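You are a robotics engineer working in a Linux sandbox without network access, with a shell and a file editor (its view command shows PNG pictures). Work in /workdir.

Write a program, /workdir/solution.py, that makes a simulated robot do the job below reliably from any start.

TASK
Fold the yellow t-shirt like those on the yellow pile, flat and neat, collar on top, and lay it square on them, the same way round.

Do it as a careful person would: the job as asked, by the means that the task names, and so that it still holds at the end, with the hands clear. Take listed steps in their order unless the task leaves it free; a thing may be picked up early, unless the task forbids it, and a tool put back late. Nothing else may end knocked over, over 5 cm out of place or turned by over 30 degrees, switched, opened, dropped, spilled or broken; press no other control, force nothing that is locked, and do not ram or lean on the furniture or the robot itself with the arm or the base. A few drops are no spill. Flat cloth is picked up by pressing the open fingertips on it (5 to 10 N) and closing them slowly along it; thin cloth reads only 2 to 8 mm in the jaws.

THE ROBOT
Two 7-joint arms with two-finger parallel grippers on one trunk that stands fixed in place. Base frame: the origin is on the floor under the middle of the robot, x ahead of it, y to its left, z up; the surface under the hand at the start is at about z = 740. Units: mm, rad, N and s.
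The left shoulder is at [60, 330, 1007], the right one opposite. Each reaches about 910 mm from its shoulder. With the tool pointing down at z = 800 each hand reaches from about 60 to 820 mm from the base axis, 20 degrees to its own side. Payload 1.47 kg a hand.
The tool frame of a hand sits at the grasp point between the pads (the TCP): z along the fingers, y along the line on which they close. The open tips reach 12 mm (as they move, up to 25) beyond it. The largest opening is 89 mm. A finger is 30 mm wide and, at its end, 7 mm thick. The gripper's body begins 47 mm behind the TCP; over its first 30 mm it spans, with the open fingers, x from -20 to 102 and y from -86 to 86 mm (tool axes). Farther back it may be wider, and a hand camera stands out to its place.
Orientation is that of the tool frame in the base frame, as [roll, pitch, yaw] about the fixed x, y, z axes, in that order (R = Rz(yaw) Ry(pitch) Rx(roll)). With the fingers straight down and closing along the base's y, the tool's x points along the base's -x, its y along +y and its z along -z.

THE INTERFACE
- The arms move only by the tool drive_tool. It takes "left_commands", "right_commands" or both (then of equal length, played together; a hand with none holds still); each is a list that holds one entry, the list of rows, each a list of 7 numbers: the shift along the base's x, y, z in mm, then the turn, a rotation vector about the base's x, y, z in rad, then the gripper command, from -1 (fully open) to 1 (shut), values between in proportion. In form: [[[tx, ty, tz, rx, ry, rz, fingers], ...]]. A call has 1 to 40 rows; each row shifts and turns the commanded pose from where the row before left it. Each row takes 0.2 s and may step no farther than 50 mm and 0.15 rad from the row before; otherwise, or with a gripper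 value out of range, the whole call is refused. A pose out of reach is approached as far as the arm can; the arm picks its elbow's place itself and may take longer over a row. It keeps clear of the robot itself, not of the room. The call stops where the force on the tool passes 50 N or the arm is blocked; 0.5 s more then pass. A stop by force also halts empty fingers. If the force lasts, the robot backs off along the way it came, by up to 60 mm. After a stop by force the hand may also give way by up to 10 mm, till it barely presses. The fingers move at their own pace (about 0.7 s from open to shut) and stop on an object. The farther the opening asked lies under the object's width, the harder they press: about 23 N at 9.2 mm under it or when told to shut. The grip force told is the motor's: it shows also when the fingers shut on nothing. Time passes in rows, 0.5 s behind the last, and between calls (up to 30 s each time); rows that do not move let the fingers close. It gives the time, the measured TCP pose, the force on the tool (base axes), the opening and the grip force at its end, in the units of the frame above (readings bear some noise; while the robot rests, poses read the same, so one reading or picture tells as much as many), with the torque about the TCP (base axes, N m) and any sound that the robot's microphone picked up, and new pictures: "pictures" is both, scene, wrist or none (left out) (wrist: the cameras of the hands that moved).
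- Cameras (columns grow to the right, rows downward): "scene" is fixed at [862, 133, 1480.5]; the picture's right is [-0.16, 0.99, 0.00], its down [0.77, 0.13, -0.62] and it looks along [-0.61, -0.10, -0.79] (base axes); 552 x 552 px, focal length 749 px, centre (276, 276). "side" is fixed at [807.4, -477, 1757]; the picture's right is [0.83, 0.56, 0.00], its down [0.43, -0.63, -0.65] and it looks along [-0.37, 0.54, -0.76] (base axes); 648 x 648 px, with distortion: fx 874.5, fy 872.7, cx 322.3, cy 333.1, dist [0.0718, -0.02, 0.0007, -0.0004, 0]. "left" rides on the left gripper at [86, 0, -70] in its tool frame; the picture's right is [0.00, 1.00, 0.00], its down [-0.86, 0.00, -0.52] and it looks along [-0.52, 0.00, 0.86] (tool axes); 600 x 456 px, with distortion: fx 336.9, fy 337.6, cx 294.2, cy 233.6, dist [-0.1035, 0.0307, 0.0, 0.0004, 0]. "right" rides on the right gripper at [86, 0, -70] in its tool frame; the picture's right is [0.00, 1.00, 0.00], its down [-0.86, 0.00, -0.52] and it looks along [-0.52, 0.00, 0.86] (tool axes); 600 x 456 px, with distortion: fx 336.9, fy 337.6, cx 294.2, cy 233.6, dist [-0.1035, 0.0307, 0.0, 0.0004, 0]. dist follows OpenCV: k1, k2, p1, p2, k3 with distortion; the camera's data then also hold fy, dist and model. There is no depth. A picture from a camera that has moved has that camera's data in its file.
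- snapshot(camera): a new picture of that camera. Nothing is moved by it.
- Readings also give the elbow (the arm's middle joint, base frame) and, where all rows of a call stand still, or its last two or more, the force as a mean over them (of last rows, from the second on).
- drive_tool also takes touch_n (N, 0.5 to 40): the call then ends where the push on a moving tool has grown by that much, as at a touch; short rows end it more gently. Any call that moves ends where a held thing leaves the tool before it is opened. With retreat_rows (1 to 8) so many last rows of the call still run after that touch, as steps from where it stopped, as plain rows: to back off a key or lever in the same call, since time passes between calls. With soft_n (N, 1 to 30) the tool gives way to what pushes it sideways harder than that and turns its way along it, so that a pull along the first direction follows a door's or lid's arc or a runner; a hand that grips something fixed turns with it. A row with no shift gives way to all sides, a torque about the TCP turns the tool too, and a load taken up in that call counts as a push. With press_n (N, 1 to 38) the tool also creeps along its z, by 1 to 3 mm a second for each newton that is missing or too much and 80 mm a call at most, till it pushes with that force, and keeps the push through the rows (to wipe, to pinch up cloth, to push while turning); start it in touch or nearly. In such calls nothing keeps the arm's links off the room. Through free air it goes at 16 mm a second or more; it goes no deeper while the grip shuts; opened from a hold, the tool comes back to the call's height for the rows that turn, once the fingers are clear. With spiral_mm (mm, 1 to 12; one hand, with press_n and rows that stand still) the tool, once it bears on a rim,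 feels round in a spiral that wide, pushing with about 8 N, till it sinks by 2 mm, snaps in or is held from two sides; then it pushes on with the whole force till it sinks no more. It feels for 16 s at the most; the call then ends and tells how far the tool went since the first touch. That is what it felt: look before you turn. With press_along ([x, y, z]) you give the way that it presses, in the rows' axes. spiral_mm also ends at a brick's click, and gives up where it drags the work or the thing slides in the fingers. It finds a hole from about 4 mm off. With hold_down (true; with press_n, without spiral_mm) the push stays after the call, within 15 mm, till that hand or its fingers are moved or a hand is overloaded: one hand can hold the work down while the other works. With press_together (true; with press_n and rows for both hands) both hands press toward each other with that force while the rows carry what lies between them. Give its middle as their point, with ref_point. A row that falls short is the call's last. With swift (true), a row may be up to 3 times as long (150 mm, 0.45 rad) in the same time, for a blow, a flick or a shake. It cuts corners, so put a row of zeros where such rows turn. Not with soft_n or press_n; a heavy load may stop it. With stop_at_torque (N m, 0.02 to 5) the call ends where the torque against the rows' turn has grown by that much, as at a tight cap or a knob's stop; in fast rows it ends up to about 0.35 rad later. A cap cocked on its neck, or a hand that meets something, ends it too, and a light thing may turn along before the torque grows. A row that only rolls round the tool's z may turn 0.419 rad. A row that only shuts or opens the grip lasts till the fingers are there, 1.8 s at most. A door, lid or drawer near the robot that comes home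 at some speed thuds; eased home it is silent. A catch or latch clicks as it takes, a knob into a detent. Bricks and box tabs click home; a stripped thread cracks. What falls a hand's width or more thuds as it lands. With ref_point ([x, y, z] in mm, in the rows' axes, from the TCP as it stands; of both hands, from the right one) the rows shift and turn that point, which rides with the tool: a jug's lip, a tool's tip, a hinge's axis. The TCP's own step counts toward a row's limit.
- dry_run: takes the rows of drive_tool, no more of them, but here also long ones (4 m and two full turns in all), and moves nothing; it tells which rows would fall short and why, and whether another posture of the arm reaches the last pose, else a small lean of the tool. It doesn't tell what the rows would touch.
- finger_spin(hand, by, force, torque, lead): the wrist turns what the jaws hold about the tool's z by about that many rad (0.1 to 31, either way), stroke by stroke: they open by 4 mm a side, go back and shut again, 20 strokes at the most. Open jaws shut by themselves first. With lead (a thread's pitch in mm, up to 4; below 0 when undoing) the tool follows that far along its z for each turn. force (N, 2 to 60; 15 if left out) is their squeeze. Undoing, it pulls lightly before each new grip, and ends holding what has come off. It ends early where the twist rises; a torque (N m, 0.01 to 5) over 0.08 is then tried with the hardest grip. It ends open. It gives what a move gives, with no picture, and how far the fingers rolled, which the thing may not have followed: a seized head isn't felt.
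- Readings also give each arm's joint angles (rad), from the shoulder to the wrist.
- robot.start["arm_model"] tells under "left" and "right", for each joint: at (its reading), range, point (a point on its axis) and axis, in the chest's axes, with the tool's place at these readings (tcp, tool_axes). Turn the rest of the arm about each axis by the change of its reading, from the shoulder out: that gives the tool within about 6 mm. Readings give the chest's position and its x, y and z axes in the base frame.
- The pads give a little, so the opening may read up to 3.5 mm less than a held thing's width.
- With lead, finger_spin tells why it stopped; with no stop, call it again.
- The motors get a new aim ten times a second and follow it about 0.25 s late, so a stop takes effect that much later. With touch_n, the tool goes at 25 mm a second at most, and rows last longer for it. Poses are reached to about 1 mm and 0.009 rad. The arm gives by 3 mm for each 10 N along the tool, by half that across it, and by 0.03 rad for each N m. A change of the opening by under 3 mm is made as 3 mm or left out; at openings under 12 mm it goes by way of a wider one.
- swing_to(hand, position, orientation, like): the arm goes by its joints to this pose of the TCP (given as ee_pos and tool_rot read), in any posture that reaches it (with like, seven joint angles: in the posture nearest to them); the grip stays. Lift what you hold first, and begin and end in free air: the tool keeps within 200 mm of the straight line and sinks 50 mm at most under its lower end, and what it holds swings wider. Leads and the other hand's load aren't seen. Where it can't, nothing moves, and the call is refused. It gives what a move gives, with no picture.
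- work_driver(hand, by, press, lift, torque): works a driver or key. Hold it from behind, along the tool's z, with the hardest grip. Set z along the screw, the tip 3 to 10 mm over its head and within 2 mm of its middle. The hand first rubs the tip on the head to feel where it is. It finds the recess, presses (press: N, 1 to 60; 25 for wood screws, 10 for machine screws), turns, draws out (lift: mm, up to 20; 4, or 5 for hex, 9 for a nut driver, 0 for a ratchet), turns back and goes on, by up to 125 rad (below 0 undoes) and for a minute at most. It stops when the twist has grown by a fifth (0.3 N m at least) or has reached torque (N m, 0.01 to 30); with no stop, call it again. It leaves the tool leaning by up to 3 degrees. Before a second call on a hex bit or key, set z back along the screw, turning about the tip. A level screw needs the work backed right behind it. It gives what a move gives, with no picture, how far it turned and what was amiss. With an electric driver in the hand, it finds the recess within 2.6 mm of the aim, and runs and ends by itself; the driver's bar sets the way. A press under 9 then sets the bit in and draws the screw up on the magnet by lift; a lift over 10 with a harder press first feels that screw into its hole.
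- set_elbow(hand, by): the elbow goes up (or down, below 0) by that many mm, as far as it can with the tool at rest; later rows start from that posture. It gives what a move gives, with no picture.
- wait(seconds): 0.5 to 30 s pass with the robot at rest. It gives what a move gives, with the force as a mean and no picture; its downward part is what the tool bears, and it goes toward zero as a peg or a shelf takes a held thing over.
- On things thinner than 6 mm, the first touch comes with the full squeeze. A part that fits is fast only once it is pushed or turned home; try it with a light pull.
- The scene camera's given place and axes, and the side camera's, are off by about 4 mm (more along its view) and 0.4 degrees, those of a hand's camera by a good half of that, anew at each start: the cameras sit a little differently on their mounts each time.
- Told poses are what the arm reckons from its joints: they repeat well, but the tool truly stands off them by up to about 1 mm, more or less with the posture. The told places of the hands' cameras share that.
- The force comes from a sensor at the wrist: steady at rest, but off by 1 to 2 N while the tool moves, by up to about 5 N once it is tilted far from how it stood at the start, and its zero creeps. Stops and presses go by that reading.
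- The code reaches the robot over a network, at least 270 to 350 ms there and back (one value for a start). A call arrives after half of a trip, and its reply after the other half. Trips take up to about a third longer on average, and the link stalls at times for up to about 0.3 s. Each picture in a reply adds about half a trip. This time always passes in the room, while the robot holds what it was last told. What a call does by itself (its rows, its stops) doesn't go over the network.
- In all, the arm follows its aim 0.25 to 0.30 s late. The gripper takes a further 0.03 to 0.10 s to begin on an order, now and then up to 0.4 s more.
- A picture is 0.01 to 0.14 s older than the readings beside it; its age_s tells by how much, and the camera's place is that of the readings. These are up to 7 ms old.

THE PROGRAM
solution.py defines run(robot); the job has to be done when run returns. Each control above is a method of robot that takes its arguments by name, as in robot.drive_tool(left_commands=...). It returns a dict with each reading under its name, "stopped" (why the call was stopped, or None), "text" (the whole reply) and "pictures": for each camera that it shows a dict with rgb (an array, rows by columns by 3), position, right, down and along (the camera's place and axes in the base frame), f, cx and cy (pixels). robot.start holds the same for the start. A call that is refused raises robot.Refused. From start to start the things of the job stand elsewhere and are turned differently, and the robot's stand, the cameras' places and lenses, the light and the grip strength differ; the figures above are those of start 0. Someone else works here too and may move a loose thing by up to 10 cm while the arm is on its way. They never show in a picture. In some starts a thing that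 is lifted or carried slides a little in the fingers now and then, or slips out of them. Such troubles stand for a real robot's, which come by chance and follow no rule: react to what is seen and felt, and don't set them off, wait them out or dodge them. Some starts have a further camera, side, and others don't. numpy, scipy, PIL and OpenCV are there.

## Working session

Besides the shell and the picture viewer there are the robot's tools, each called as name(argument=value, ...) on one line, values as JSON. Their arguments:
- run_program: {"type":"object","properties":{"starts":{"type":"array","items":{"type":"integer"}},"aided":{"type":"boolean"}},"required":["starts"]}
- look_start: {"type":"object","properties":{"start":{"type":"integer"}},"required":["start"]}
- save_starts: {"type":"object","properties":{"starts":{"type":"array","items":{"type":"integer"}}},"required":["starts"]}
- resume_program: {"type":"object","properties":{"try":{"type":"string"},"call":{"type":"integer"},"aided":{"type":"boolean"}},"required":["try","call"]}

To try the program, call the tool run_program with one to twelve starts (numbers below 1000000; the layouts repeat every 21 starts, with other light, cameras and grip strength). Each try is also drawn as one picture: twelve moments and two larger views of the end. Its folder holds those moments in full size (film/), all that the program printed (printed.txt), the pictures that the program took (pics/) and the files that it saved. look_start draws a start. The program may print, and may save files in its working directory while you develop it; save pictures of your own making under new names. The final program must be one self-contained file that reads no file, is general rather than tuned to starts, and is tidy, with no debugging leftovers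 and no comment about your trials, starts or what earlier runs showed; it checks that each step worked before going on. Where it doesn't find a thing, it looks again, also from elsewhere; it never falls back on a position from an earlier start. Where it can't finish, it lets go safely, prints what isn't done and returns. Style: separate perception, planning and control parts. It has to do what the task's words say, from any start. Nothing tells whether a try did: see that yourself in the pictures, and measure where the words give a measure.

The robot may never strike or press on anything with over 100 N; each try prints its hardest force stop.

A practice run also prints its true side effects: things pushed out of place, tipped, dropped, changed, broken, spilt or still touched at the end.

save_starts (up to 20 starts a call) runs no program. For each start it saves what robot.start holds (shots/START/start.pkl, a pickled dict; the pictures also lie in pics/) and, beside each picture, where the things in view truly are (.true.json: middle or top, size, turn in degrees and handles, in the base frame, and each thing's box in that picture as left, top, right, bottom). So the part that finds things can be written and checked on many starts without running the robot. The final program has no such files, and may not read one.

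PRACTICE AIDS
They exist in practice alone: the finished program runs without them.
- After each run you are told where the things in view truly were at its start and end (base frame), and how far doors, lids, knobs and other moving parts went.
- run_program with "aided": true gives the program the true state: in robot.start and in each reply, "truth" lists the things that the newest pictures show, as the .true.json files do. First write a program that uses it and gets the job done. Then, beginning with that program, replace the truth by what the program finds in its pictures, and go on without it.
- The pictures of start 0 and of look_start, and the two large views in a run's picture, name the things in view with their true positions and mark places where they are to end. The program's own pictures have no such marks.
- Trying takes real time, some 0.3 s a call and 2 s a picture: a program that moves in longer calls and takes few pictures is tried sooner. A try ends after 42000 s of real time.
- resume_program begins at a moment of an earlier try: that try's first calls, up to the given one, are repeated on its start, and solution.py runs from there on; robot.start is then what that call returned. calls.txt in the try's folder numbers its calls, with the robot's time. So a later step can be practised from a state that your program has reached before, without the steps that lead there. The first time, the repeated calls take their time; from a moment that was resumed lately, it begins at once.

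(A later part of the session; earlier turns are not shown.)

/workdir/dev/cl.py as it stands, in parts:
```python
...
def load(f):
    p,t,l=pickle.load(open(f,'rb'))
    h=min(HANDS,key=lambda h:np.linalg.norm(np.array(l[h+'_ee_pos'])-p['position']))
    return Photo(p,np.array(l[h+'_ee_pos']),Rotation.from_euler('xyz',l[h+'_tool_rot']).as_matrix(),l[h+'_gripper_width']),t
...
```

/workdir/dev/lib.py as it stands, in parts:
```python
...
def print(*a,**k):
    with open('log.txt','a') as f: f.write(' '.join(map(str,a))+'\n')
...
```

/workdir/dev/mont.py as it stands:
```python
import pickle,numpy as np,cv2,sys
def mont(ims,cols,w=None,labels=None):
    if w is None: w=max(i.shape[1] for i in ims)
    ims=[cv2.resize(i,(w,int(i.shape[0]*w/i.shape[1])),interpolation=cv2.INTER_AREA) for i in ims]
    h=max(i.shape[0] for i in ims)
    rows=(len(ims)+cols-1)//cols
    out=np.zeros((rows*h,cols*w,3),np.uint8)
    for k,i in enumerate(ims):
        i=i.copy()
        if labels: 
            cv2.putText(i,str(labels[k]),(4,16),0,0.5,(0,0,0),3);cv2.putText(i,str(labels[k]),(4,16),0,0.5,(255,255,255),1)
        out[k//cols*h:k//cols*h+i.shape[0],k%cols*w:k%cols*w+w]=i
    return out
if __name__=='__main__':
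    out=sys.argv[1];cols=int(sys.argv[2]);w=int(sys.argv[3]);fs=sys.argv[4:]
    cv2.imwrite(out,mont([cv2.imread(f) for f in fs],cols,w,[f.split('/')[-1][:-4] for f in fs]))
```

```bash
cd /workdir; cat dev/hooks.py dev/build.sh dev/v2.py dev/v3.py dev/mock.py dev/mock_script.py dev/sum.sh dev/msum.sh dev/cl.py dev/cache.py dev/show.py dev/sheet.py dev/fin.py; ls runs
```

```text
# ---------------- development tracing (not part of the final program)
import pickle, time, traceback, functools
np.set_printoptions(precision=1, suppress=True, linewidth=200)
_t0 = time.time(); _depth = [0]; _n = [0]; _calls = [0]
def _short(v):
    if isinstance(v, (complex, np.complexfloating)): return f"({v.real:.2f},{v.imag:.2f})" if abs(v) < 3 else f"({v.real:.0f},{v.imag:.0f})"
    if isinstance(v, (float, np.floating)): return f"{v:.2f}"
    if isinstance(v, Pose): return f"P[{_short(complex(v.point))} h{v.height:.0f} yaw{np.degrees(np.angle(v.yaw)):.0f} lean{abs(v.lean):.2f}@{np.degrees(np.angle(v.lean)):.0f}]"
    if isinstance(v, Frame) and np.ndim(v.origin) == 0: return f"F[{_short(complex(v.origin))} {np.degrees(np.angle(v.turn)):.0f}]"
    if isinstance(v, dict): return "{" + " ".join(f"{str(k)[:1]}:{_short(x)}" for k, x in v.items()) + "}"
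    if isinstance(v, (list, tuple)): return "[" + " ".join(_short(x) for x in v[:8]) + "]"
    if isinstance(v, np.ndarray): return _short(list(v)) if v.size <= 8 and v.ndim == 1 else (_short(v.item()) if v.ndim == 0 else f"arr{v.shape}")
    if isinstance(v, (str, int, bool, type(None), np.integer, np.bool_)): return str(v)
    return type(v).__name__
def note(*a):
    with open("log.txt", "a") as f: f.write("  " * _depth[0] + " ".join(map(_short, a)) + "\n")
class _Robot:
    def __init__(s, r): s._r = r; s.start = r.start; s.Refused = r.Refused; s.last = r.start
    def __getattr__(s, name):
        def call(**kw):
            _calls[0] += 1
            r = getattr(s._r, name)(**kw)
            if name == "snapshot":
                _n[0] += 1; cam = kw["camera"]
                pickle.dump((r["pictures"][cam], r.get("truth"), {k: v for k, v in s.last.items() if k not in ("pictures", "truth")}), open(f"p{_n[0]:02d}_{cam}.pkl", "wb"))
                t = r.get("truth") or []
                t = t["things"] if isinstance(t, dict) else t
                note(f"#{_calls[0]} snap p{_n[0]:02d}_{cam}", *[f"open={x.get('lies_open')}" for x in t if "school" in x["name"]])
            elif "t" in r:
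                s.last = r
                n = max([len(v[0]) for k, v in kw.items() if k.endswith("commands")] + [0])
                odd = [l for l in r["text"].split("\n") if any(w in l for w in ("short", "sound", "heard", "reach", "clear"))]
                note(f"#{_calls[0]} {name[:5]}{n} t={r['t']:.1f}/{time.time()-_t0:.0f}", *[f"{h[0]}:{np.array(r[h+'_ee_pos'])}F{np.array(r[h+'_force'])}w{r[h+'_gripper_width']}" for h in HANDS if h + "_commands" in kw or kw.get("hand") == h], "STOP " + str(r["stopped"]) if r["stopped"] else "", " ".join(odd)[:300])
            return r
        return call
def _traced(f, label):
    @functools.wraps(f)
    def g(s, *a, **k):
        note(">", label, *a, *[f"{x}={_short(y)}" for x, y in k.items()]); _depth[0] += 1
        try: r = f(s, *a, **k)
        except Exception as e:
            note("!!", label, repr(e)); raise
        finally: _depth[0] -= 1
        if r is not None and not isinstance(r, (Photo, Cloth)): note("<", label, r)
        return r
    return g
for _k, _f in list(vars(Job).items()):
    if callable(_f) and not _k.startswith("_") and not isinstance(_f, staticmethod) and _k not in ("photo_of", "holds", "rise", "next_folds", "advance"): setattr(Job, _k, _traced(_f, _k))
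_run = run
def run(robot):
    key = int(abs(robot.start["left_ee_pos"][0] * 10 + robot.start["right_ee_pos"][1] * 10))
    if "variant" in globals(): variant(robot)
    try: _run(_Robot(robot))
    except Exception: note(traceback.format_exc()); print("EXC", traceback.format_exc()[-160:])
_STARTS = np.array([[401, 231, 1080, 443, -136, 998], [379, 101, 1090, 358, -160, 1088], [547, 342, 1029, 442, -138, 1001], [420, 193, 1037, 426, -180, 1047], [408, 494, 1028, 462, 25, 1088], [420, 194, 1034, 438, -148, 1031], [346, 407, 1105, 459, 59, 1032], [355, 164, 1091, 451, -101, 1050], [478, 430, 1000, 382, -82, 1059], [424, 510, 1106, 462, 22, 1012], [348, 483, 1100, 463, 21, 1087], [416, 487, 1094, 462, -22, 1059], [404, 449, 1105, 388, 46, 1093], [420, 193, 1062, 432, -165, 1028], [432, 482, 1048, 389, 43, 1049], [384, 516, 1074, 461, 41, 1013], [390, 250, 1105, 378, -100, 1092], [528, 10, 1041, 449, -452, 1001], [459, 59, 1007, 476, -460, 1065], [396, 473, 1088, 463, 10, 1065]])
def layout(robot):
    return int(np.argmin(np.abs(_STARTS - (list(robot.start["left_ee_pos"]) + list(robot.start["right_ee_pos"]))).sum(1)))
#!/bin/bash
cd /workdir
if [ "$1" = final ]; then cat src/[a-e]_*.py > solution.py; else cat src/[a-e]_*.py dev/hooks.py $1 > solution.py; fi
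python -m py_compile solution.py && wc -l solution.py
def variant(robot):
    k=[0,1,2,3,5,7,13,16,17,18,8,10].index(layout(robot))
    P["arc"]=[122,136,150][k%3]
    P["force_hem"]=k%2==1
    P["anchor"]=[1.0,0.0][(k//2)%2]
    P["fold_inset"]=[13.0,22.0][(k//4)%2]
    P["hands"]=1 if k in (3,6) else 2
    P["rounds"]=8
    note("variant",P["arc"],int(P["force_hem"]),int(P["anchor"]),int(P["fold_inset"]))
def variant(robot):
    P.update(slay=False, rounds=2, takeup2=40.0, fold_inset=13.0, layers2=20.0)
"""Kinematic stand-in for the robot: catches coding errors and tries the planner. The cloth is a picture that a script replaces."""
import sys,pickle,os,numpy as np,cv2
from scipy.spatial.transform import Rotation as Rot
LAY={0:(370,549,94,739,-244,-61,-626),1:(270,412,-12,474,-332,-69,-760),2:(270,519,5,520,-234,-65,-636),3:(420,612,36,668,-254,-64,-686),4:(416,685,267,666,-83,-121,-376),5:(320,529,17,649,-370,-73,-690),6:(318,506,222,587,-122,-121,-432),7:(270,425,92,571,-250,-73,-640),8:(315,528,194,523,-263,-105,-540),9:(370,514,199,553,-150,-75,-400),10:(268,499,291,518,-25,-88,-378),11:(275,523,223,532,-122,-69,-420),12:(366,516,330,594,60,-78,-378),13:(220,393,39,519,-392,-64,-674),14:(270,454,303,582,-54,-115,-380),15:(220,413,165,578,-73,-56,-474),16:(215,391,120,521,-201,-95,-600),17:(222,389,-152,585,-488,-118,-882),18:(416,619,-165,660,-584,-120,-878),19:(422,660,253,668,37,-114,-378)}
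class Refused(Exception): pass
class Mock:
    Refused=Refused
    def __init__(s,k,g):
        s.g=g;s.L=LAY[k];s.start=pickle.load(open(f'/workdir/shots/{k}/start.pkl','rb'));s.start.pop('truth',None)
        s.p={h:np.array(s.start[h+'_ee_pos']) for h in('left','right')};s.R={h:Rot.from_euler('xyz',s.start[h+'_tool_rot']) for h in s.p};s.w={h:88.7 for h in s.p};s.t=0
        s.pile=g['Frame'](s.L[3]+1j*s.L[4],np.exp(1j*np.radians(s.L[5])))
        s.poly=s.L[1]+1j*s.L[2]+np.exp(-1j*.9)*np.array([141,100*np.exp(.5j),75j,138*np.exp(2.63j),85*np.exp(3.3j),112*np.exp(-2.8j),112*np.exp(-2.6j),108*np.exp(-2.3j),106*np.exp(-1.4j),90*np.exp(-1j),113*np.exp(-.62j),100*np.exp(-.4j),140*np.exp(-.15j)])
        s.bow=None;s.packet=None
    def read(s):
        r={'t':s.t,'stopped':None,'text':''}
        for h in s.p:
            z=s.p[h][2]+24.4*s.R[h].as_matrix()[2,2]-13*abs(s.R[h].as_matrix()[2,0])
            r.update({h+'_ee_pos':s.p[h].round(1).tolist(),h+'_tool_rot':s.R[h].as_euler('xyz').tolist(),h+'_force':[0,0,max(0,742-z)*3],h+'_gripper_width':max(round(s.w[h],1),3.),h+'_finger_force':0})
        return r
    def swing_to(s,hand,position,orientation,like=None): s.p[hand]=np.array(position);s.R[hand]=Rot.from_euler('xyz',orientation);s.t+=3;return s.read()
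    def wait(s,seconds): s.t+=seconds;return s.read()
    def drive_tool(s,**k):
        n=set()
        for h in s.p:
            for r in k.get(h+'_commands',[[]])[0]:
                assert np.linalg.norm(r[:3])<=50 and np.linalg.norm(r[3:6])<=.15 and abs(r[6])<=1,r
                s.p[h]=s.p[h]+r[:3];s.R[h]=Rot.from_rotvec(r[3:6])*s.R[h];s.w[h]=(1-r[6])*44.5
            if h+'_commands' in k: n.add(len(k[h+'_commands'][0]))
        assert len(n)==1 and 1<=max(n)<=40
        s.t+=.2*max(n)+.8;return s.read()
    def snapshot(s,camera):
        if camera=='scene': return {'pictures':{camera:{}}}
        R=s.R[camera].as_matrix();pic=dict(position=s.p[camera]+R@[86,0,-70],right=R@[0,1,0],down=R@[-.856,0,-.517],along=R@[-.517,0,.856],f=337.,cx=300.,cy=228.)
        def px(z,h):
            d=np.stack([z.real,z.imag,0*z.real+740+h],-1)-pic['position'];zz=np.maximum(d@pic['along'],20)
            return np.stack([d@pic['right']/zz*337+300,d@pic['down']/zz*337+228],-1).round().astype(np.int32)
        im=np.zeros((456,600,3),np.uint8);u,v=np.meshgrid((np.arange(600)-300)/337,(np.arange(456)-228)/337)
        r=u[...,None]*pic['right']+v[...,None]*pic['down']+pic['along'];P=pic['position']+r*((740-pic['position'][2])/np.minimum(r[...,2:],-1e-3))
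        im[:]=(200,120,80);im[(P[...,0]>s.L[0])&(P[...,0]<s.L[0]+860)&(P[...,1]>s.L[6])&(P[...,1]<s.L[6]+1380)]=(100,130,170)
        Y=(220,185,80);bow=np.array([0+3j,34+24j,34-24j,-3j,-34-24j,-34+24j])*.88+0j
        def folded(F,h):
            cv2.fillPoly(im,[px(F.world(s.g['box'](89+108j)),h)],Y);cv2.fillPoly(im,[px(F.world(bow-5-11j),h)],(220,100,70));cv2.fillPoly(im,[px(F.world(s.g['box'](45+5j)-65j),h)],(150,140,90))
        cv2.fillPoly(im,[px(s.pile.world(s.g['box'](89+108j)),0)],Y);folded(s.pile,41)
        if s.packet is not None: folded(s.packet,60)
        elif s.poly is not None: cv2.fillPoly(im,[px(s.poly,4)],Y)
        if s.bow is not None: cv2.fillPoly(im,[px(s.bow.world(bow-117j),4)],(220,100,70))
        pic['rgb']=im;return {'pictures':{camera:pic},'stopped':None,'text':''}
if __name__=='__main__':
    src=open('/workdir/solution.py').read();script=open('/workdir/dev/mock_script.py').read()
    for k in map(int,sys.argv[1:]):
        os.makedirs(f'/tmp/mock/{k}',exist_ok=True);os.chdir(f'/tmp/mock/{k}');os.system('rm -f *')
        g={'__name__':'__main__'};exec(compile(src,'solution.py','exec'),g);m=Mock(k,g);g['M']=m;exec(script,g);g['run'](m);print(k,'t',round(m.t),open('log.txt').read().count('!!'),'setbacks')
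_lay=Job.lay;_cnt=[0];_F=[None]
def lay(self,hold,order,site,stance):
    _lay(self,hold,order,site,stance);_cnt[0]+=1
    if hold.grips is None:
        s=np.sign(hold.places[order[0]].real)
        F=Frame(-s*140-210j,np.exp(1j*s*2.35))
        M.poly=site.world(F.world(np.append(SHIRT_SHAPE[150:-150:4],-260j)));M.bow=Frame(site.world(F.origin),site.turn*F.turn) if s<0 else None
    else: M.poly=site.world(SHIRT_SHAPE[::3]);_F[0]=site;M.bow=None
Job.lay=lay
_fold=Job.fold
def fold(self,form):
    _rel=Arms.release;got=[]
    Arms.release=lambda s,st,away=0j:(got.append(away),_rel(s,st,away))
    r=_fold(self,form);Arms.release=_rel
    if r:
        a=got[0]/_F[0].turn;l=_F[0].local(M.poly)
        if abs(a.imag)>.5: l=l.real+1j*np.maximum(l.imag,-223)
        elif a.real>0: l=np.maximum(l.real,-92)+1j*l.imag
        else: l=np.minimum(l.real,92)+1j*l.imag
        M.poly=_F[0].world(l)
    return r
Job.fold=fold
_del=Job.deliver
def deliver(self,form):
    r=_del(self,form)
    if r: M.packet=M.pile;M.poly=None
    return r
Job.deliver=deliver
for d in $(ls -d runs/$1_start* | sort -V); do echo -n "${d##*start}: "; grep -E "variant|way |^form|folds|delivery|!! (take|lay|stretch|fold|deliver|let_go|look)|> shake|top |open=" $d/log.txt | grep -v "snap" | sed -E 's/^ +//; s/way //; s/shoulders/sh/; s/delivery //; s/folds /f/; s/left/L/; s/right/R/; s/> shake_out/SO/; s/Setback//; s/np.float64//g; s/([0-9]\.[0-9])[0-9]+/\1/g; s/the shirt has been //; s/^form$/-/; s/; the commanded.*//; s/a move was stopped: stopped in//' | tr '\n' ';' | cut -c1-${2:-520}; echo " $(grep -oE 't=[0-9.]+/[0-9]+' $d/log.txt | tail -1)"; done
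for k in $(seq 0 19); do echo -n "$k: "; grep -E "way |folds|delivery|!!|Error|> shake" /tmp/mock/$k/log.txt | sed -E 's/^ +//; s/way //; s/shoulders/sh/; s/delivery //; s/folds /f/; s/left/L/; s/right/R/; s/> shake_out/SO/' | tr '\n' ';' | cut -c1-330; echo; done
"""shared loader for offline work on a run's looks"""
import sys,pickle,glob,time,re
sys.path.insert(0,'dev')
exec(''.join(open(f).read() for f in sorted(glob.glob('src/[a-c]_*.py'))))
from mont import mont
def note(*a): pass
def load(f):
    p,t,l=pickle.load(open(f,'rb'))
    h=min(HANDS,key=lambda h:np.linalg.norm(np.array(l[h+'_ee_pos'])-p['position']))
    return Photo(p,np.array(l[h+'_ee_pos']),Rotation.from_euler('xyz',l[h+'_tool_rot']).as_matrix(),l[h+'_gripper_width']),t
def things(t): return t['things'] if isinstance(t,dict) else t
def looks(d):
    groups=[];ind=None
    for l in open(d+'/log.txt'):
        i=len(l)-len(l.lstrip())
        if ind is not None and i<=ind: ind=None
        if re.match(r'\s*> (look|inspect)\b',l) and ind is None: groups.append([]);ind=i
        elif ind is not None and 'snap' in l: groups[-1].append(d+'/'+l.split()[2]+'.pkl')
    return groups
def world(d):
    T=Table();pile=None
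    for f in sorted(glob.glob(d+'/p0[1-5]*.pkl')):
        p=load(f)[0];T.add(p.top_view(0))
        if p.eye[2]<1230 and pile is None: pile=(find_piles(p,T)+[None])[0]
    return T,pile
def cloth(d,k,W=None):
    T,pile=W or world(d);ph=[load(f)[0] for f in looks(d)[k]]
    for p in ph: T.add(p.top_view(0))
    return Cloth(ph,T,pile),ph
def draw(ph,F,half,s,lines=(),dots=(),c0=0,h=4):
    L=c0+np.arange(-half.real,half.real,1/s)[None,:]+1j*np.arange(half.imag,-half.imag,-1/s)[:,None]
    im=cv2.remap(ph.rgb,ph.pixels(in_space(F.world(L),h)),None,cv2.INTER_CUBIC).clip(0,255).astype(np.uint8)[...,::-1].copy()
    px=lambda z:np.stack([(F.local(z)-c0+half).real*s,(-(F.local(z)-c0)+half*1).imag*s],-1).round().astype(np.int32)
    for l,col in lines: cv2.polylines(im,[px(l)],False,col,1)
    for z in dots: cv2.circle(im,tuple(map(int,px(z))),3,(0,0,255),-1)
    return im
def cached():
    out={}
    for n,(v,t,f) in pickle.load(open('/tmp/looks.pkl','rb')).items():
        c=Cloth.__new__(Cloth);c.__dict__.update(v);c.mask=np.unpackbits(v['mask'])[:MAP.size].reshape(MAP_SHAPE)>0;c.depths=depth_in(c.mask);c.tree=cKDTree(pairs(c.outline));out[n]=(c,t,f)
    return out
"""cache every look of the given runs as (name, Cloth, truth, rgb) in /tmp/looks.pkl"""
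exec(open('dev/cl.py').read())
import os
old=pickle.load(open('/tmp/looks.pkl','rb')) if os.path.exists('/tmp/looks.pkl') else {}
for run in sys.argv[1:]:
  for d in sorted(glob.glob(f'runs/{run}_start*')):
    try: W=world(d)
    except Exception as e: continue
    if W[1] is None: continue
    L=looks(d)
    for k in range(1,len(L)):
        if not L[k]: continue
        c,ph=cloth(d,k,W)
        if not c.found: continue
        t=load(L[k][0])[1];s=[x for x in things(t or []) if 'school' in x['name']]
        v={a:b for a,b in vars(c).items() if a not in('tree','depths')};v['mask']=np.packbits(c.mask)
        old[f'{run}/{d.split("start")[1]}/{k}']=(v,s[0] if s else None,L[k])
pickle.dump(old,open('/tmp/looks.pkl','wb'));print(len(old))
"""show.py cols width half names... : cached looks as top views"""
exec(open('dev/cl.py').read())
C=pickle.load(open('/tmp/looks.pkl','rb'));cols,w,H=map(int,sys.argv[1:4]);ims=[];lab=[]
for n in sys.argv[4:]:
    v,t,f=C[n];F=Frame(v['middle'],-1j)
    im=draw(load(f[0])[0],F,H+1j*H,w/2/H,dots=[complex(*q[:2]) for q in t['own_corners']+[t['neck']]] if t else [])
    ims.append(im);lab.append(n+(f" {t['lies_open']}" if t else ''))
cv2.imwrite('view/a.png',mont(ims,cols,w,lab))
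"""sheet.py RUN cols width sel : top views of chosen pictures (sel: 'look' = last picture of every look, or index list into those)"""
import sys,pickle,glob,re,os
sys.path.insert(0,'dev')
from lib import ortho,TZ
from mont import mont
import numpy as np,cv2
run,cols,w,sel=sys.argv[1],int(sys.argv[2]),int(sys.argv[3]),[int(x) for x in sys.argv[4].split(',')]
H=int(sys.argv[5]) if len(sys.argv)>5 else 300
only=sys.argv[6].split(',') if len(sys.argv)>6 else None
ims=[];lab=[]
for d in sorted(glob.glob(f'runs/{run}_start*'),key=lambda s:int(s.split('start')[1])):
    if only and d.split('start')[1] not in only: continue
    groups=[];ind=None;var=''
    for l in open(d+'/log.txt'):
        i=len(l)-len(l.lstrip())
        if l.startswith('variant'): var=l[8:].strip()
        if ind is not None and i<=ind: ind=None
        if re.match(r'\s*> (look|inspect)\b',l) and ind is None: groups.append([]);ind=i
        elif ind is not None and 'snap' in l: groups[-1].append(l.split()[2])
    for k in sel:
        if not -len(groups)<=k<len(groups) or not groups[k]: continue
        im=None;c=None
        for n in groups[k]:
            p,t,l=pickle.load(open(f'{d}/{n}.pkl','rb'))
            s=[x for x in (t['things'] if isinstance(t,dict) else t or []) if 'school' in x['name']]
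            if c is None:
                if s: c=s[0]['centre']
                else:
                    o=ortho(p,TZ+4,150,1100,-750,800,4.).astype(float);m=(o[...,0]>1.5*o[...,2])&(o[...,1]>.72*o[...,0]);n_,lb,st,ce=cv2.connectedComponentsWithStats(m.astype(np.uint8));j=1+np.argmax(st[1:,4]);c=[1100-4*ce[j,1],800-4*ce[j,0]]
            o=ortho(p,TZ+4,c[0]-H,c[0]+H,c[1]-H,c[1]+H,2*H/w)[...,::-1].copy()
            im=o if im is None else np.where((im.max(-1,keepdims=True)<70),o,im)
        if s:
            for j,q in enumerate(s[0]['own_corners']+[s[0]['neck']]):
                u=(int((c[1]+H-q[1])*w/2/H),int((c[0]+H-q[0])*w/2/H));cv2.circle(im,u,2,(0,0,255),-1);cv2.putText(im,'0123n'[j],u,0,.45,(0,0,0),1)
        ims.append(im);lab.append(f"s{d.split('start')[1]} L{k} {var} {s[0].get('lies_open','') if s else ''}")
cv2.imwrite('view/a.png',mont(ims,cols,w,lab))
"""fin.py dirs... : every look of the packet and the inspection, close up"""
exec(open('dev/cl.py').read())
ims=[];lab=[]
for d in sys.argv[2:]:
    d='runs/'+d;W=world(d);L=looks(d)
    for k in map(int,sys.argv[1].split(',')):
        if not -len(L)<=k<len(L) or not L[k]: continue
        ph,t=load(L[k][0]);s=[x for x in things(t or []) if 'school' in x['name']]
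        c,_=cloth(d,k,W);rim=np.append(box(PILE_HALF),PILE_HALF)
        if ph.eye[2]<1230: ims.append(draw(ph,W[1],170+170j,1.4,[(W[1].world(rim),(255,255,255))],h=58,dots=[complex(*q[:2]) for q in s[0]['own_corners']+[s[0]['neck']]] if s else []))
        else: ims.append(draw(ph,Frame(c.middle,-1j),238+238j,1.,h=10))
        lab.append(d[5:]+f' {k}')
cv2.imwrite('view/a.png',mont(ims,4,476,lab))
002_start1
003_start0
004_start0
004_start11
004_start8
004_start9
005_start0
005_start1
005_start13
005_start16
005_start17
005_start18
005_start5
005_start7
006_start5
007_start1
008_start1
009_start0
009_start10
009_start12
009_start13
009_start15
009_start17
009_start18
009_start19
009_start2
009_start3
009_start4
009_start6
010_start0
010_start1
010_start13
010_start15
010_start16
010_start17
010_start18
010_start2
010_start3
010_start5
010_start7
010_start8
011_start0
011_start1
011_start10
011_start13
011_start16
011_start17
011_start18
011_start2
011_start3
011_start5
011_start7
011_start8
012_start7
013_start7
```

```bash
cd /workdir; cat dev/feas.py; ls runs/013*; cat runs/013*/calls.txt | tail -50; cat runs/013*/printed.txt | tail; ls /tmp/looks.pkl
```

```text
exec(open('dev/cl.py').read())
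from mock import LAY
x,y,t=(a.ravel() for a in np.meshgrid(np.arange(220,960,10),np.arange(-600,800,10),np.exp(1j*np.radians(np.arange(0,360,5)))))
O=x+1j*y
half=np.array([0,54,140-45j,185-75j,205-120j,195-195j,157-200j,155-260j,155-320j,155-370j,153-418j,80-420j,-421j,-210j,80-130j,80-300j])
FP=np.concatenate([half,mirrored(half)])
def R(h,p): return np.abs(p-SHOULDERS[h])
def two(a,b,hi=0):
    tw=np.abs(np.angle((a-b)/1j))
    return np.where((tw<2.1)&(a.real>230)&(b.real>230)&(R('left',a)>280)&(R('right',b)>280),np.maximum(R('left',a),R('right',b))-hi,9999)
for k,L in LAY.items():
    pile=Frame(L[3]+1j*L[4],np.exp(1j*np.radians(L[5])))
    ok=np.ones(len(O),bool);o,tt=O,t
    for p in FP:
        w=o+tt*p;l=pile.local(w);d=np.hypot(np.maximum(abs(l.real)-95,0),np.maximum(abs(l.imag)-115,0))
        m=(d>15)&(w.real>L[0]+(5 if abs(p.real)<170 else -10))&(w.imag>L[6]+5)&(w.imag<L[6]+1370);o,tt=o[m],tt[m]
    W=lambda p:o+tt*p
    lay=np.minimum(*[np.maximum(two(W(s*135-406j),W(-s*135-406j)),two(W(s*135+20j),W(-s*135+20j),50)) for s in(1,-1)])
    def f2(a,b,c,d): return np.minimum(np.maximum(two(W(a),W(b)),two(W(c),W(d))),np.maximum(two(W(b),W(a)),two(W(d),W(c))))
    def f1(a,b,c,d): return np.maximum(*[np.minimum(*[np.maximum(R(h,W(p)),R(h,W(q))) for h in HANDS]) for p,q in((a,c),(b,d))])
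    S=[(s*180-90j,s*140-400j,s*4-90j,s*44-400j) for s in(1,-1)];X=(72-408j,-72-408j,72-60j,-72-60j)
    s2=[f2(*a) for a in S];s1=[f1(*a) for a in S];x2=f2(*X);x1=f1(*X)
    def best(*a):
        c=np.max(a,0);i=np.argmin(c);return f"{c[i]:4.0f} ({o[i].real:.0f},{o[i].imag:.0f},{np.degrees(np.angle(tt[i])):.0f})".ljust(22)
    print(f"{k:2d}",'all2',best(lay,*s2,x2),'oneside1',best(lay,np.minimum(*s2),*s1,x2),'sides1',best(lay,*s1,x2),'all1',best(lay,*s1,x1),'hand',best(lay,*s2,x2,two(W(70-210j),W(-70-210j))))
calls.txt
film
film.png
log.txt
p01_left.pkl
p02_right.pkl
p03_right.pkl
p04_left.pkl
p05_left.pkl
p06_right.pkl
p07_right.pkl
p08_left.pkl
p09_left.pkl
p10_right.pkl
p11_left.pkl
p12_right.pkl
p13_scene.pkl
p14_right.pkl
pics
printed.txt
solution.py
92 245.1 s drive_tool
93 248.0 s drive_tool
94 251.2 s drive_tool
95 252.3 s drive_tool
96 252.7 s snapshot
97 255.8 s drive_tool
98 257.7 s drive_tool
99 261.9 s swing_to
100 265.9 s swing_to
101 266.3 s snapshot
102 266.9 s snapshot
103 269.1 s drive_tool
104 270.1 s drive_tool
105 270.5 s snapshot
106 273.6 s drive_tool
107 275.5 s drive_tool
108 275.9 s snapshot
109 281.7 s drive_tool
110 283.7 s drive_tool
111 284.1 s snapshot
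112 284.7 s snapshot
113 286.4 s drive_tool
114 289.2 s drive_tool
115 292.7 s drive_tool
116 300.4 s drive_tool
117 302.0 s drive_tool
118 304.1 s drive_tool
119 308.4 s drive_tool
120 309.5 s drive_tool
121 309.8 s snapshot
122 313.0 s drive_tool
123 314.9 s drive_tool
124 315.3 s snapshot
125 321.1 s drive_tool
126 323.3 s drive_tool
127 323.7 s snapshot
128 324.3 s snapshot
129 325.8 s drive_tool
130 328.7 s drive_tool
131 333.4 s drive_tool
132 339.3 s drive_tool
133 339.7 s snapshot
134 340.2 s snapshot
135 340.8 s snapshot
136 347.0 s drive_tool
137 348.5 s drive_tool
138 351.4 s drive_tool
139 356.1 s drive_tool
140 357.2 s drive_tool
141 357.6 s snapshot
/tmp/looks.pkl
```

```bash
cd /workdir; python dev/feas.py; python dev/sheet.py 011 6 300 0,1,2 330 0,1,2,3,5,7,8,10,13,16; python - <<'E'
import json
print(json.dumps(json.load(open('/workdir/shots/7/pics/000_scene.true.json')))[:2500])
E
```

```text
 0 all2  750 (600,310,-10)     oneside1  750 (600,310,-10)     sides1  750 (600,310,-10)     all1  745 (560,-120,175)    hand  750 (600,310,-10)    
 1 all2  639 (700,0,-90)       oneside1  639 (700,0,-90)       sides1  639 (700,0,-90)       all1  639 (700,0,-90)       hand  690 (470,-150,180)   
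 2 all2  691 (720,90,-100)     oneside1  678 (720,70,-105)     sides1  678 (720,70,-105)     all1  669 (720,100,-100)    hand  718 (510,340,0)      
 3 all2  788 (630,330,-5)      oneside1  788 (630,330,-5)      sides1  788 (630,330,-5)      all1  783 (630,340,-5)      hand  788 (630,330,-5)     
 4 all2  867 (590,470,10)      oneside1  826 (490,450,45)      sides1  815 (490,460,45)      all1  805 (500,530,40)      hand  867 (590,470,10)     
 5 all2  686 (750,0,-90)       oneside1  686 (750,0,-90)       sides1  686 (750,0,-90)       all1  686 (750,0,-90)       hand  714 (530,320,-5)     
 6 all2  791 (510,430,10)      oneside1  731 (400,410,45)      sides1  723 (380,410,50)      all1  716 (350,350,65)      hand  791 (510,430,10)     
 7 all2  684 (720,80,-100)     oneside1  677 (480,-130,-175)   sides1  677 (480,-130,-175)   all1  669 (720,100,-100)    hand  692 (480,-140,180)   
 8 all2  702 (750,30,-95)      oneside1  702 (750,30,-95)      sides1  702 (750,30,-95)      all1  702 (750,30,-95)      hand  706 (520,-120,-175)  
 9 all2  786 (550,400,10)      oneside1  769 (500,410,25)      sides1  769 (500,410,25)      all1  757 (530,420,15)      hand  786 (550,400,10)     
10 all2  842 (750,300,-90)     oneside1  780 (720,240,-110)    sides1  751 (330,460,55)      all1  689 (330,460,55)      hand  864 (510,510,5)      
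11 all2  779 (750,200,-90)     oneside1  731 (390,420,45)      sides1  695 (340,400,50)      all1  674 (360,440,40)      hand  784 (490,430,15)     
12 all2  940 (510,600,20)      oneside1  896 (430,580,50)      sides1  885 (420,560,55)      all1  812 (430,580,50)      hand  940 (510,600,20)     
13 all2  614 (670,0,-90)       oneside1  614 (670,0,-90)       sides1  614 (670,0,-90)       all1  614 (670,0,-90)       hand  681 (440,-160,175)   
14 all2  828 (740,270,-95)     oneside1  757 (300,340,70)      sides1  738 (330,440,55)      all1  680 (330,440,55)      hand  848 (500,500,10)     
15 all2  831 (770,260,-90)     oneside1  731 (690,200,-110)    sides1  674 (660,130,-125)    all1  636 (670,180,-115)    hand  833 (490,490,15)     
16 all2  691 (720,90,-100)     oneside1  653 (390,330,10)      sides1  648 (660,90,-120)     all1  628 (670,150,-110)    hand  718 (510,340,0)      
17 all2  614 (670,0,-90)       oneside1  614 (670,0,-90)       sides1  614 (670,0,-90)       all1  614 (670,0,-90)       hand  681 (440,-160,175)   
18 all2  783 (850,0,-90)       oneside1  783 (850,0,-90)       sides1  783 (850,0,-90)       all1  779 (590,-130,170)    hand  788 (630,330,-5)     
19 all2  956 (850,360,-90)     oneside1  902 (510,550,45)      sides1  883 (490,530,50)      all1  824 (500,560,45)      hand  981 (580,610,15)     
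{"time_s": 0.0, "things": [{"name": "yellow school t-shirt", "centre": [425.0, 92.0, 766.0], "corners": [[499.0, -21.0, 747.0], [485.0, 189.0, 748.0], [326.0, 153.0, 745.0], [345.0, 31.0, 771.0]], "top_z": 813.0, "own_corners": [[441.0, 81.0, 741.0], [422.0, 145.0, 741.0], [409.0, 185.0, 745.0], [471.0, 4.0, 741.0]], "lies_open": 0.24, "neck": [453.0, 203.0, 741.0], "box": [215, 365, 479, 536]}, {"name": "folded yellow t-shirt", "centre": [571.0, -250.0, 771.0], "size": [189.0, 229.0, 21.0], "yaw": -73.0, "tilt": 0, "foot_top_z": [761.0, 782.0], "box": [0, 463, 48, 552]}, {"name": "folded yellow t-shirt", "centre": [573.0, -254.0, 750.0], "size": [189.0, 229.0, 21.0], "yaw": -75.0, "tilt": 0, "foot_top_z": [738.0, 762.0], "box": [37, 475, 41, 511]}]}
```

View /workdir/view/a.png

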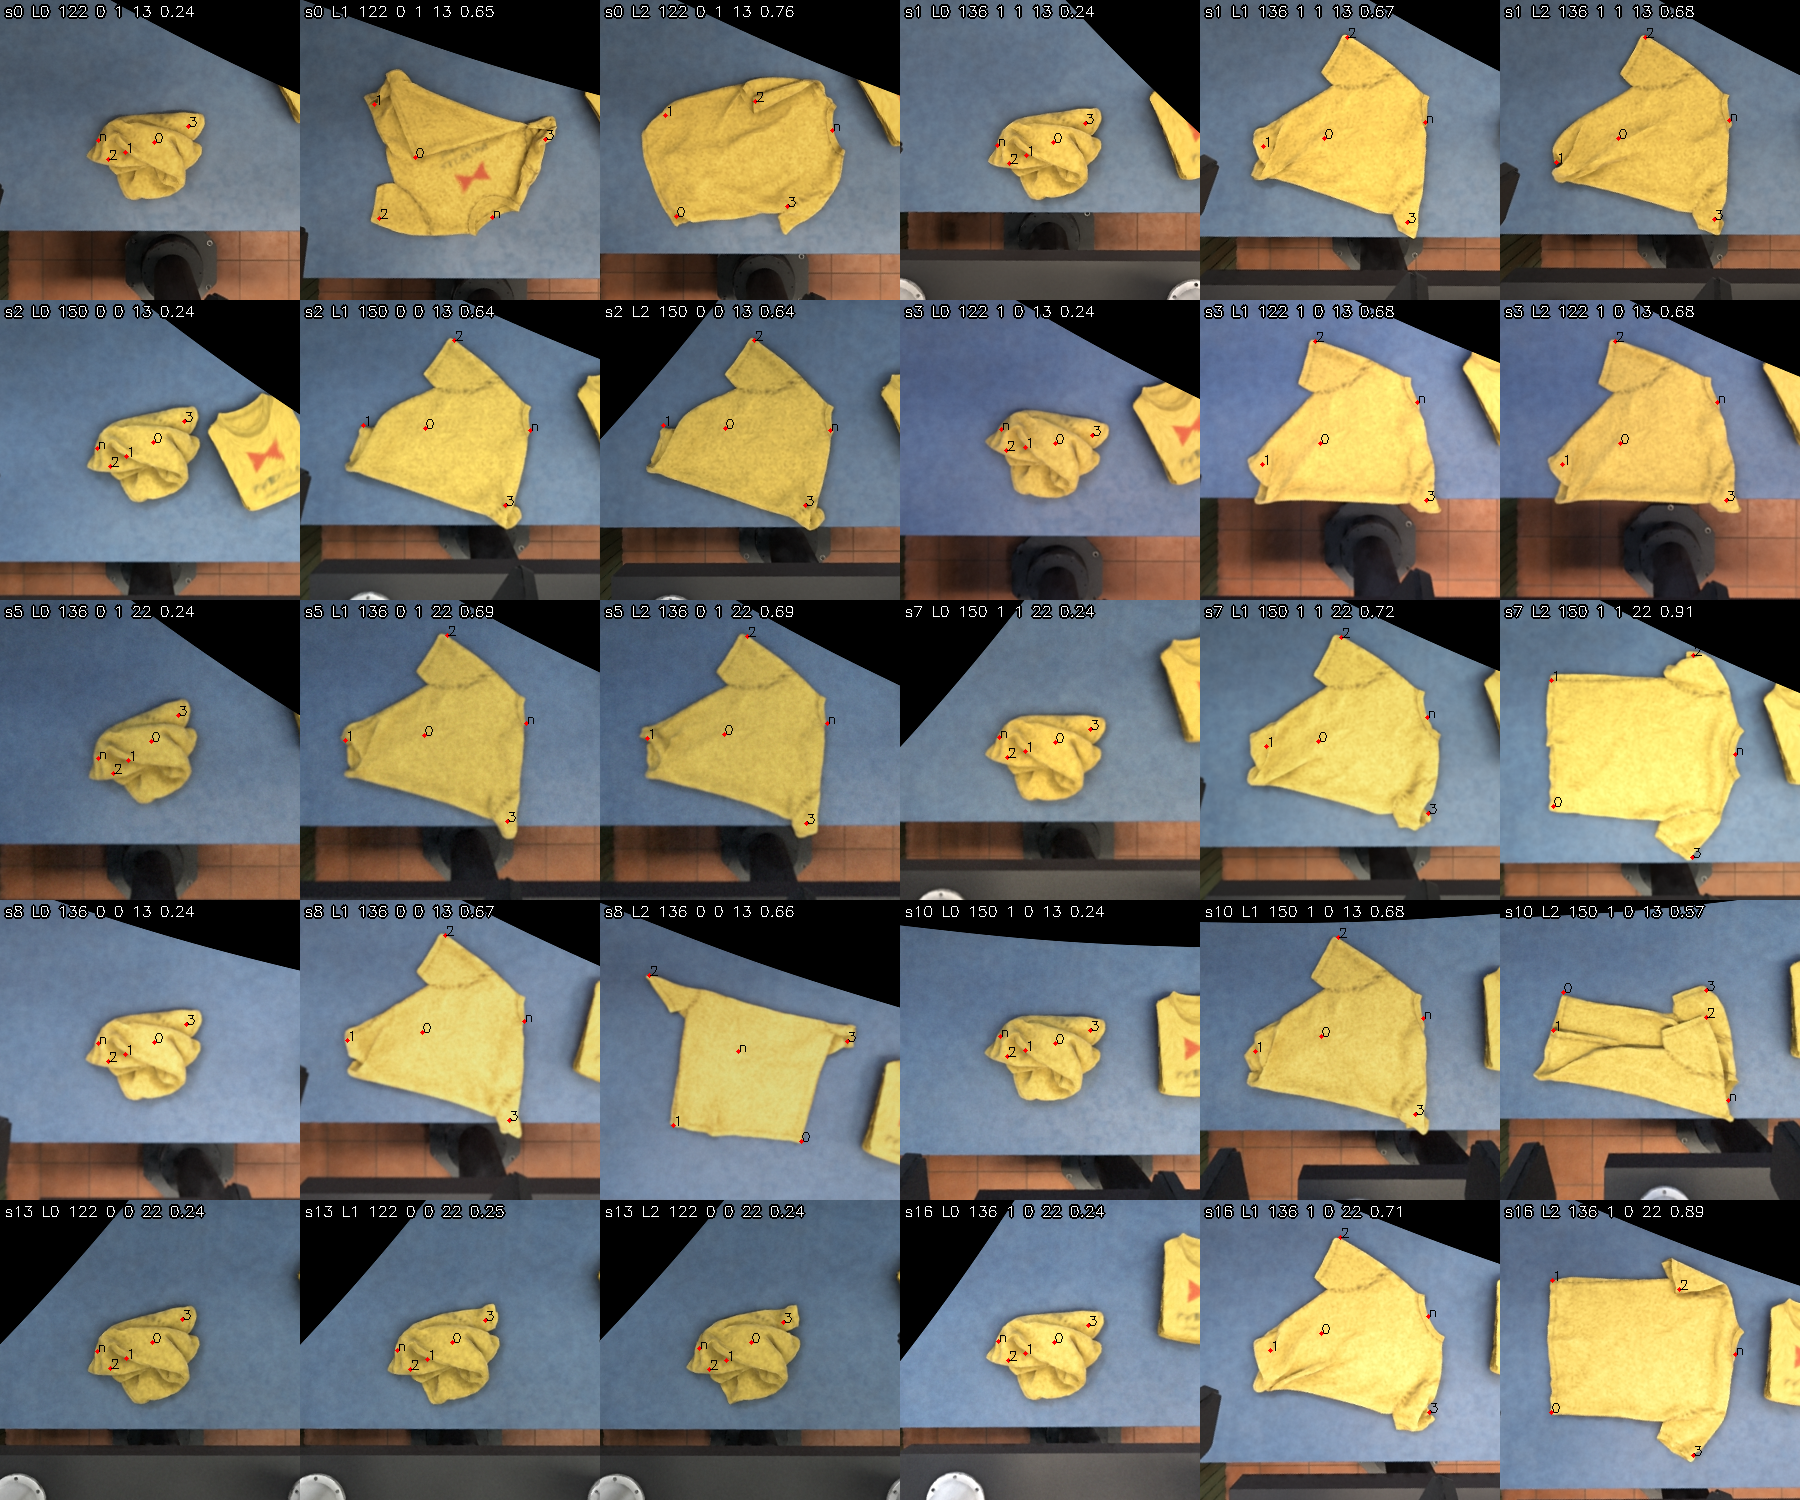

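```bash
cd /workdir; grep -h -B3 -A1 "STOP" runs/011_start*/log.txt | grep -v snap | cut -c1-330 | head -70
```

```text
      #20 drive10 t=43.2/328 l:[452.1 147.4 768.5]F[-1.2 -0.1  5.9]w4.0 r:[611.8  -4.1 770.3]F[0.3 0.6 5.8]w7.6  
    #21 drive14 t=47.0/407 l:[ 536.9  182.  1185.2]F[-0.2  0.1  0. ]w3.6 r:[ 528.   -44.1 1183.2]F[ 0.6  0.4 -0.4]w7.2  
    > stretch {l:P[(537,174) h420 yaw-90 lean0.30@-91] r:P[(537,-44) h420 yaw-73 lean0.30@-15]}
      #22 drive31 t=52.1/502 l:[ 537.6  272.9 1186.7]F[ 0.3 -1.2 -0.5]w3.6 r:[ 529.7 -134.6 1186.4]F[ 0.7  1.9 -0.2]w7.2 STOP stopped in row 21 (left hand): the force on the tool changed by as much as was asked; the commanded pose now lies on the row's line, as far along as the tool got 
    < stretch 388.21
--
      #17 drive10 t=35.0/239 l:[317.5  27.9 767.9]F[0.3 0.3 5.2]w7.2 r:[ 487.2 -105.   768.6]F[0.6 0.8 5.9]w7.9  
    #18 drive16 t=39.1/324 l:[ 439.6   71.5 1183.5]F[-0.1 -0.2 -0.3]w6.8 r:[ 438.4 -148.1 1182.1]F[-0.4 -0.2 -0.7]w5.0  
    > stretch {l:P[(440,66) h420 yaw-90 lean0.20@-90] r:P[(440,-150) h420 yaw-73 lean0.15@-96]}
      #19 drive31 t=44.1/410 l:[ 439.4  162.7 1185.5]F[-0.3 -1.8 -0.2]w6.8 r:[ 440.3 -238.4 1183.5]F[-0.6  1.2 -0.7]w5.0 STOP stopped in row 21 (left hand): the force on the tool changed by as much as was asked; the commanded pose now lies on the row's line, as far along as the tool got 
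    < stretch 385.98
--
      #33 drive2 t=77.4/682 l:[412.7 308.5 819.5]F[-0.2 -0.5  0.3]w45.7 r:[582.5 -64.  822.1]F[-0.2  0.  -0.3]w44.6  
      #34 drive5 t=80.1/690 l:[413.4 310.  774.8]F[-0.1  0.  -0.4]w45.7 r:[582.2 -64.6 775. ]F[-0.3  0.3 -0.4]w44.6  
      #35 drive10 t=89.2/795 l:[414.1 309.6 767.7]F[-1.9  0.4  4.4]w5.0 r:[582.  -65.5 767.8]F[-0.6 -0.9  6.1]w1.4  
    #36 drive13 t=90.6/815 l:[412.6 309.8 842. ]F[ 0.1 -0.2 -0.2]w5.0 r:[581.1 -64.8 840.8]F[-0.2  0.9 -0.2]w0.0 STOP stopped in row 3 (right hand): the held thing left the tool; the commanded pose is now the measured one 
    !! shake_out Setback('a move was stopped: stopped in row 3 (right hand): the held thing left the tool; the commanded pose is now the measured one')
--
      #53 drive10 t=128.8/1002 l:[461.8 331.6 770.7]F[-1.3  0.   7.5]w3.2 r:[579.3 -45.6 768. ]F[-3.1 -1.4  5.9]w3.2  
    #54 drive13 t=132.3/1040 l:[ 520.   295.9 1184.7]F[-0.3 -0.1 -0.4]w2.9 r:[ 519.7  -95.9 1184.8]F[ 0.   0.9 -0.9]w3.2  
    > stretch {l:P[(521,289) h420 yaw-90 lean0.30@-92] r:P[(521,-89) h420 yaw90 lean0.30@88]}
      #55 drive15 t=134.8/1060 l:[ 521.2  323.4 1185.4]F[-0.4 -1.7 -0.3]w2.9 r:[ 520.3 -122.9 1184.8]F[ 0.   2.2 -1. ]w3.2 STOP stopped in row 8 (left hand): the force on the tool changed by as much as was asked; the commanded pose now lies on the row's line, as far along as the tool got 
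    < stretch 417.97
--
      #17 drive10 t=32.4/133 l:[405.5 349.1 767.3]F[-0.9  0.2  5.3]w4.7 r:[556.5 174.1 768.3]F[-1.7 -1.9  5.7]w4.3  
    #18 drive16 t=37.3/227 l:[ 479.4  212.8 1185.6]F[ 0.3  0.  -0.2]w4.7 r:[ 474.8  -17.2 1184.5]F[0.  0.2 0.2]w4.3  
    > stretch {l:P[(480,208) h420 yaw-90 lean0.20@-90] r:P[(480,-8) h420 yaw75 lean0.50@64]}
      #19 drive31 t=42.5/317 l:[ 479.7  309.9 1185.7]F[ 0.4 -1.7 -0.5]w4.7 r:[ 474.4 -113.1 1187.2]F[0.1 2.1 0. ]w4.3 STOP stopped in row 22 (left hand): the force on the tool changed by as much as was asked; the commanded pose now lies on the row's line, as far along as the tool got 
    < stretch 393.51
--
      #35 drive10 t=83.6/658 l:[379.1 550.2 770.3]F[ 0.2 -0.4  7.4]w4.0 r:[559.1 194.5 768.5]F[-2.1 -0.8  5.6]w2.8  
    #36 drive19 t=88.3/711 l:[ 464.1  290.6 1185. ]F[ 0.1 -0.1  0. ]w4.0 r:[ 460.1 -109.2 1185.3]F[ 0.1  0.4 -0.1]w2.8  
    > stretch {l:P[(466,298) h420 yaw90 lean0.30@93] r:P[(466,-98) h420 yaw75 lean0.50@63]}
      #37 drive13 t=90.5/739 l:[ 464.2  311.5 1185.7]F[ 0.3 -1.5 -0.1]w4.0 r:[ 461.  -129.7 1185.9]F[0.  1.5 0.2]w2.8 STOP stopped in row 7 (left hand): the force on the tool changed by as much as was asked; the commanded pose now lies on the row's line, as far along as the tool got 
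    < stretch 424.04
--
      #53 drive10 t=130.3/971 l:[526.2 536.1 770.1]F[0.2 0.5 5.1]w3.1 r:[350.8 176.8 768.3]F[-0.4  0.   5.3]w2.8  
    #54 drive18 t=134.8/1019 l:[ 440.1  292.6 1183.2]F[ 0.3  0.2 -0.3]w2.8 r:[ 440.8 -108.2 1184.3]F[-0.1  0.4 -0.1]w2.8  
    > stretch {l:P[(442,300) h420 yaw90 lean0.30@86] r:P[(442,-100) h420 yaw90 lean0.30@86]}
      #55 drive13 t=137.4/1045 l:[ 440.1  323.2 1186.7]F[ 0.3 -2.  -0.4]w2.8 r:[ 440.9 -138.1 1185.9]F[0.  2.1 0.3]w2.8 STOP stopped in row 9 (left hand): the force on the tool changed by as much as was asked; the commanded pose now lies on the row's line, as far along as the tool got 
    < stretch 447.32
--
      changed 0.00
      #15 drive2 t=23.8/24 l:[287.8  70.1 820.4]F[ 0.   0.1 -0.3]w44.8 r:[470.7 -44.8 819.4]F[0.5 0.6 0.2]w45.2  
      #16 drive5 t=26.5/54 l:[288.1  70.7 774.6]F[ 0.2  0.  -0.3]w44.8 r:[470.6 -44.4 774.5]F[-0.1 -0.1  0. ]w45.2  
      #17 drive10 t=29.8/115 l:[287.   67.8 767.9]F[-6.6  2.6 13. ]w26.5 r:[472.5 -42.6 769. ]F[0.  0.4 2. ]w26.5 STOP stopped in row 7 (left hand): the force on the tool passed its limit at 88 N (the readings are from after the stop); the commanded pose is now the measured one 
      !! take Setback('a pinch took no cloth')
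--
      changed 0.00
      #32 drive2 t=54.3/235 l:[286.   74.2 819.4]F[-0.4  0.1 -0.4]w45.2 r:[477.3 -46.5 819.1]F[-0.1  0.2 -0.3]w44.8  
      #33 drive5 t=56.9/251 l:[286.2  73.8 774.7]F[ 0.2  0.  -0.1]w45.2 r:[475.8 -46.2 774.4]F[-0.1  0.   0. ]w44.8  
      #34 drive10 t=61.6/323 l:[286.9  71.7 767.7]F[-5.8  3.4 14.1]w7.2 r:[478.3 -45.4 769.6]F[-0.1 -0.1  0.8]w7.9 STOP stopped in row 9 (left hand): the force on the tool passed its limit at 67 N (the readings are from after the stop); the commanded pose is now the measured one 
      !! take Setback('a pinch took no cloth')
--
      #51 drive10 t=93.2/607 l:[356.2 163.2 767.7]F[-3.6  1.8  9.1]w4.0 r:[406.7 -66.8 768.6]F[-1.7 -0.4  5.9]w5.9  
    #52 drive13 t=96.7/660 l:[ 440.4  165.9 1184.7]F[ 0.1  0.2 -0.4]w4.0 r:[ 439.2  -68.8 1184.9]F[ 0.6  0.5 -0.1]w5.9  
    > stretch {l:P[(440,161) h420 yaw-90 lean0.20@-90] r:P[(440,-61) h420 yaw90 lean0.35@90]}
      #53 drive30 t=99.6/696 l:[ 440.2  210.1 1185. ]F[ 0.3 -0.8 -0.3]w4.0 r:[ 439.4 -112.9 1186.1]F[ 0.1  1.8 -0.3]w5.9 STOP stopped in row 11 (left hand): the force on the tool changed by as much as was asked; the commanded pose now lies on the row's line, as far along as the tool got 
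    < stretch 295.69
--
      #17 drive10 t=36.1/230 l:[300.9 161.8 768. ]F[0.5 0.  6.2]w8.3 r:[468.2   7.5 768.8]F[-1.  -2.   5.7]w3.6  
    #18 drive16 t=40.3/318 l:[ 438.9  199.  1181.9]F[-0.1 -0.4 -0.6]w4.8 r:[ 439.2  -29.2 1184.4]F[ 0.   0.1 -0.3]w3.6  
    > stretch {l:P[(440,198) h420 yaw-90 lean0.00@0] r:P[(440,-18) h420 yaw90 lean0.50@89]}
      #19 drive31 t=45.5/428 l:[ 438.2  291.6 1183.7]F[ 0.1 -2.3  0. ]w4.8 r:[ 439.1 -122.8 1187. ]F[ 0.1  1.7 -0.5]w3.6 STOP stopped in row 21 (right hand): the force on the tool changed by as much as was asked; the commanded pose now lies on the row's line, as far along as the tool got 
    < stretch 388.72
--
      #17 drive10 t=30.9/134 l:[ 286.2 -111.8  768.3]F[-0.4  1.5  5.5]w4.0 r:[ 466.4 -236.7  768.6]F[0.8 1.3 5.7]w6.4  
    #18 drive16 t=35.0/217 l:[ 440.4   16.6 1185.3]F[-0.2  0.  -0.4]w4.0 r:[ 438.5 -203.3 1184.1]F[-0.2 -0.1 -0.1]w6.0  
    > stretch {l:P[(440,8) h420 yaw-90 lean0.35@-90] r:P[(440,-208) h420 yaw-73 lean0.20@-90]}
      #19 drive31 t=40.2/318 l:[ 440.6  110.9 1187.3]F[-0.1 -1.9 -0.5]w4.0 r:[ 439.3 -297.2 1186.4]F[ 0.3  1.8 -0.3]w6.0 STOP stopped in row 21 (left hand): the force on the tool changed by as much as was asked; the commanded pose now lies on the row's line, as far along as the tool got 
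```

```bash
cd /workdir; cat > dev/t6.py <<'E'
import pickle,glob,numpy as np
for d in sorted(glob.glob('runs/0[01][019]_start*')):
    out=[];prev=None
    for f in sorted(glob.glob(d+'/p*.pkl')):
        try: x=pickle.load(open(f,'rb'));t=x[1]
        except Exception: continue
        if not t: continue
        t=t['things'] if isinstance(t,dict) else t
        p=[x for x in t if 'folded' in x['name'] and x['centre'][2]>760]
        s=[x for x in t if 'school' in x['name'] and x.get('lies_open',1)<.26]
        cur=dict(prev or {})
        if p: cur['p']=np.array(p[0]['centre'][:2]+[p[0]['yaw']])
        if s: cur['s']=np.array(s[0]['centre'][:2])
        for k in cur:
            if prev and k in prev and np.abs(cur[k]-prev[k]).max()>(3 if k=='p' else 12): out.append(f"{f.split('/')[-1][:3]}{k}{(cur[k]-prev[k]).tolist()}")
        prev=cur
    if out: print(d[5:],out[:6])
E
python dev/t6.py
```

```text
011_start17 ['p07s[93.0, 132.0]']
011_start7 ['p28s[108.0, -67.0]']
```

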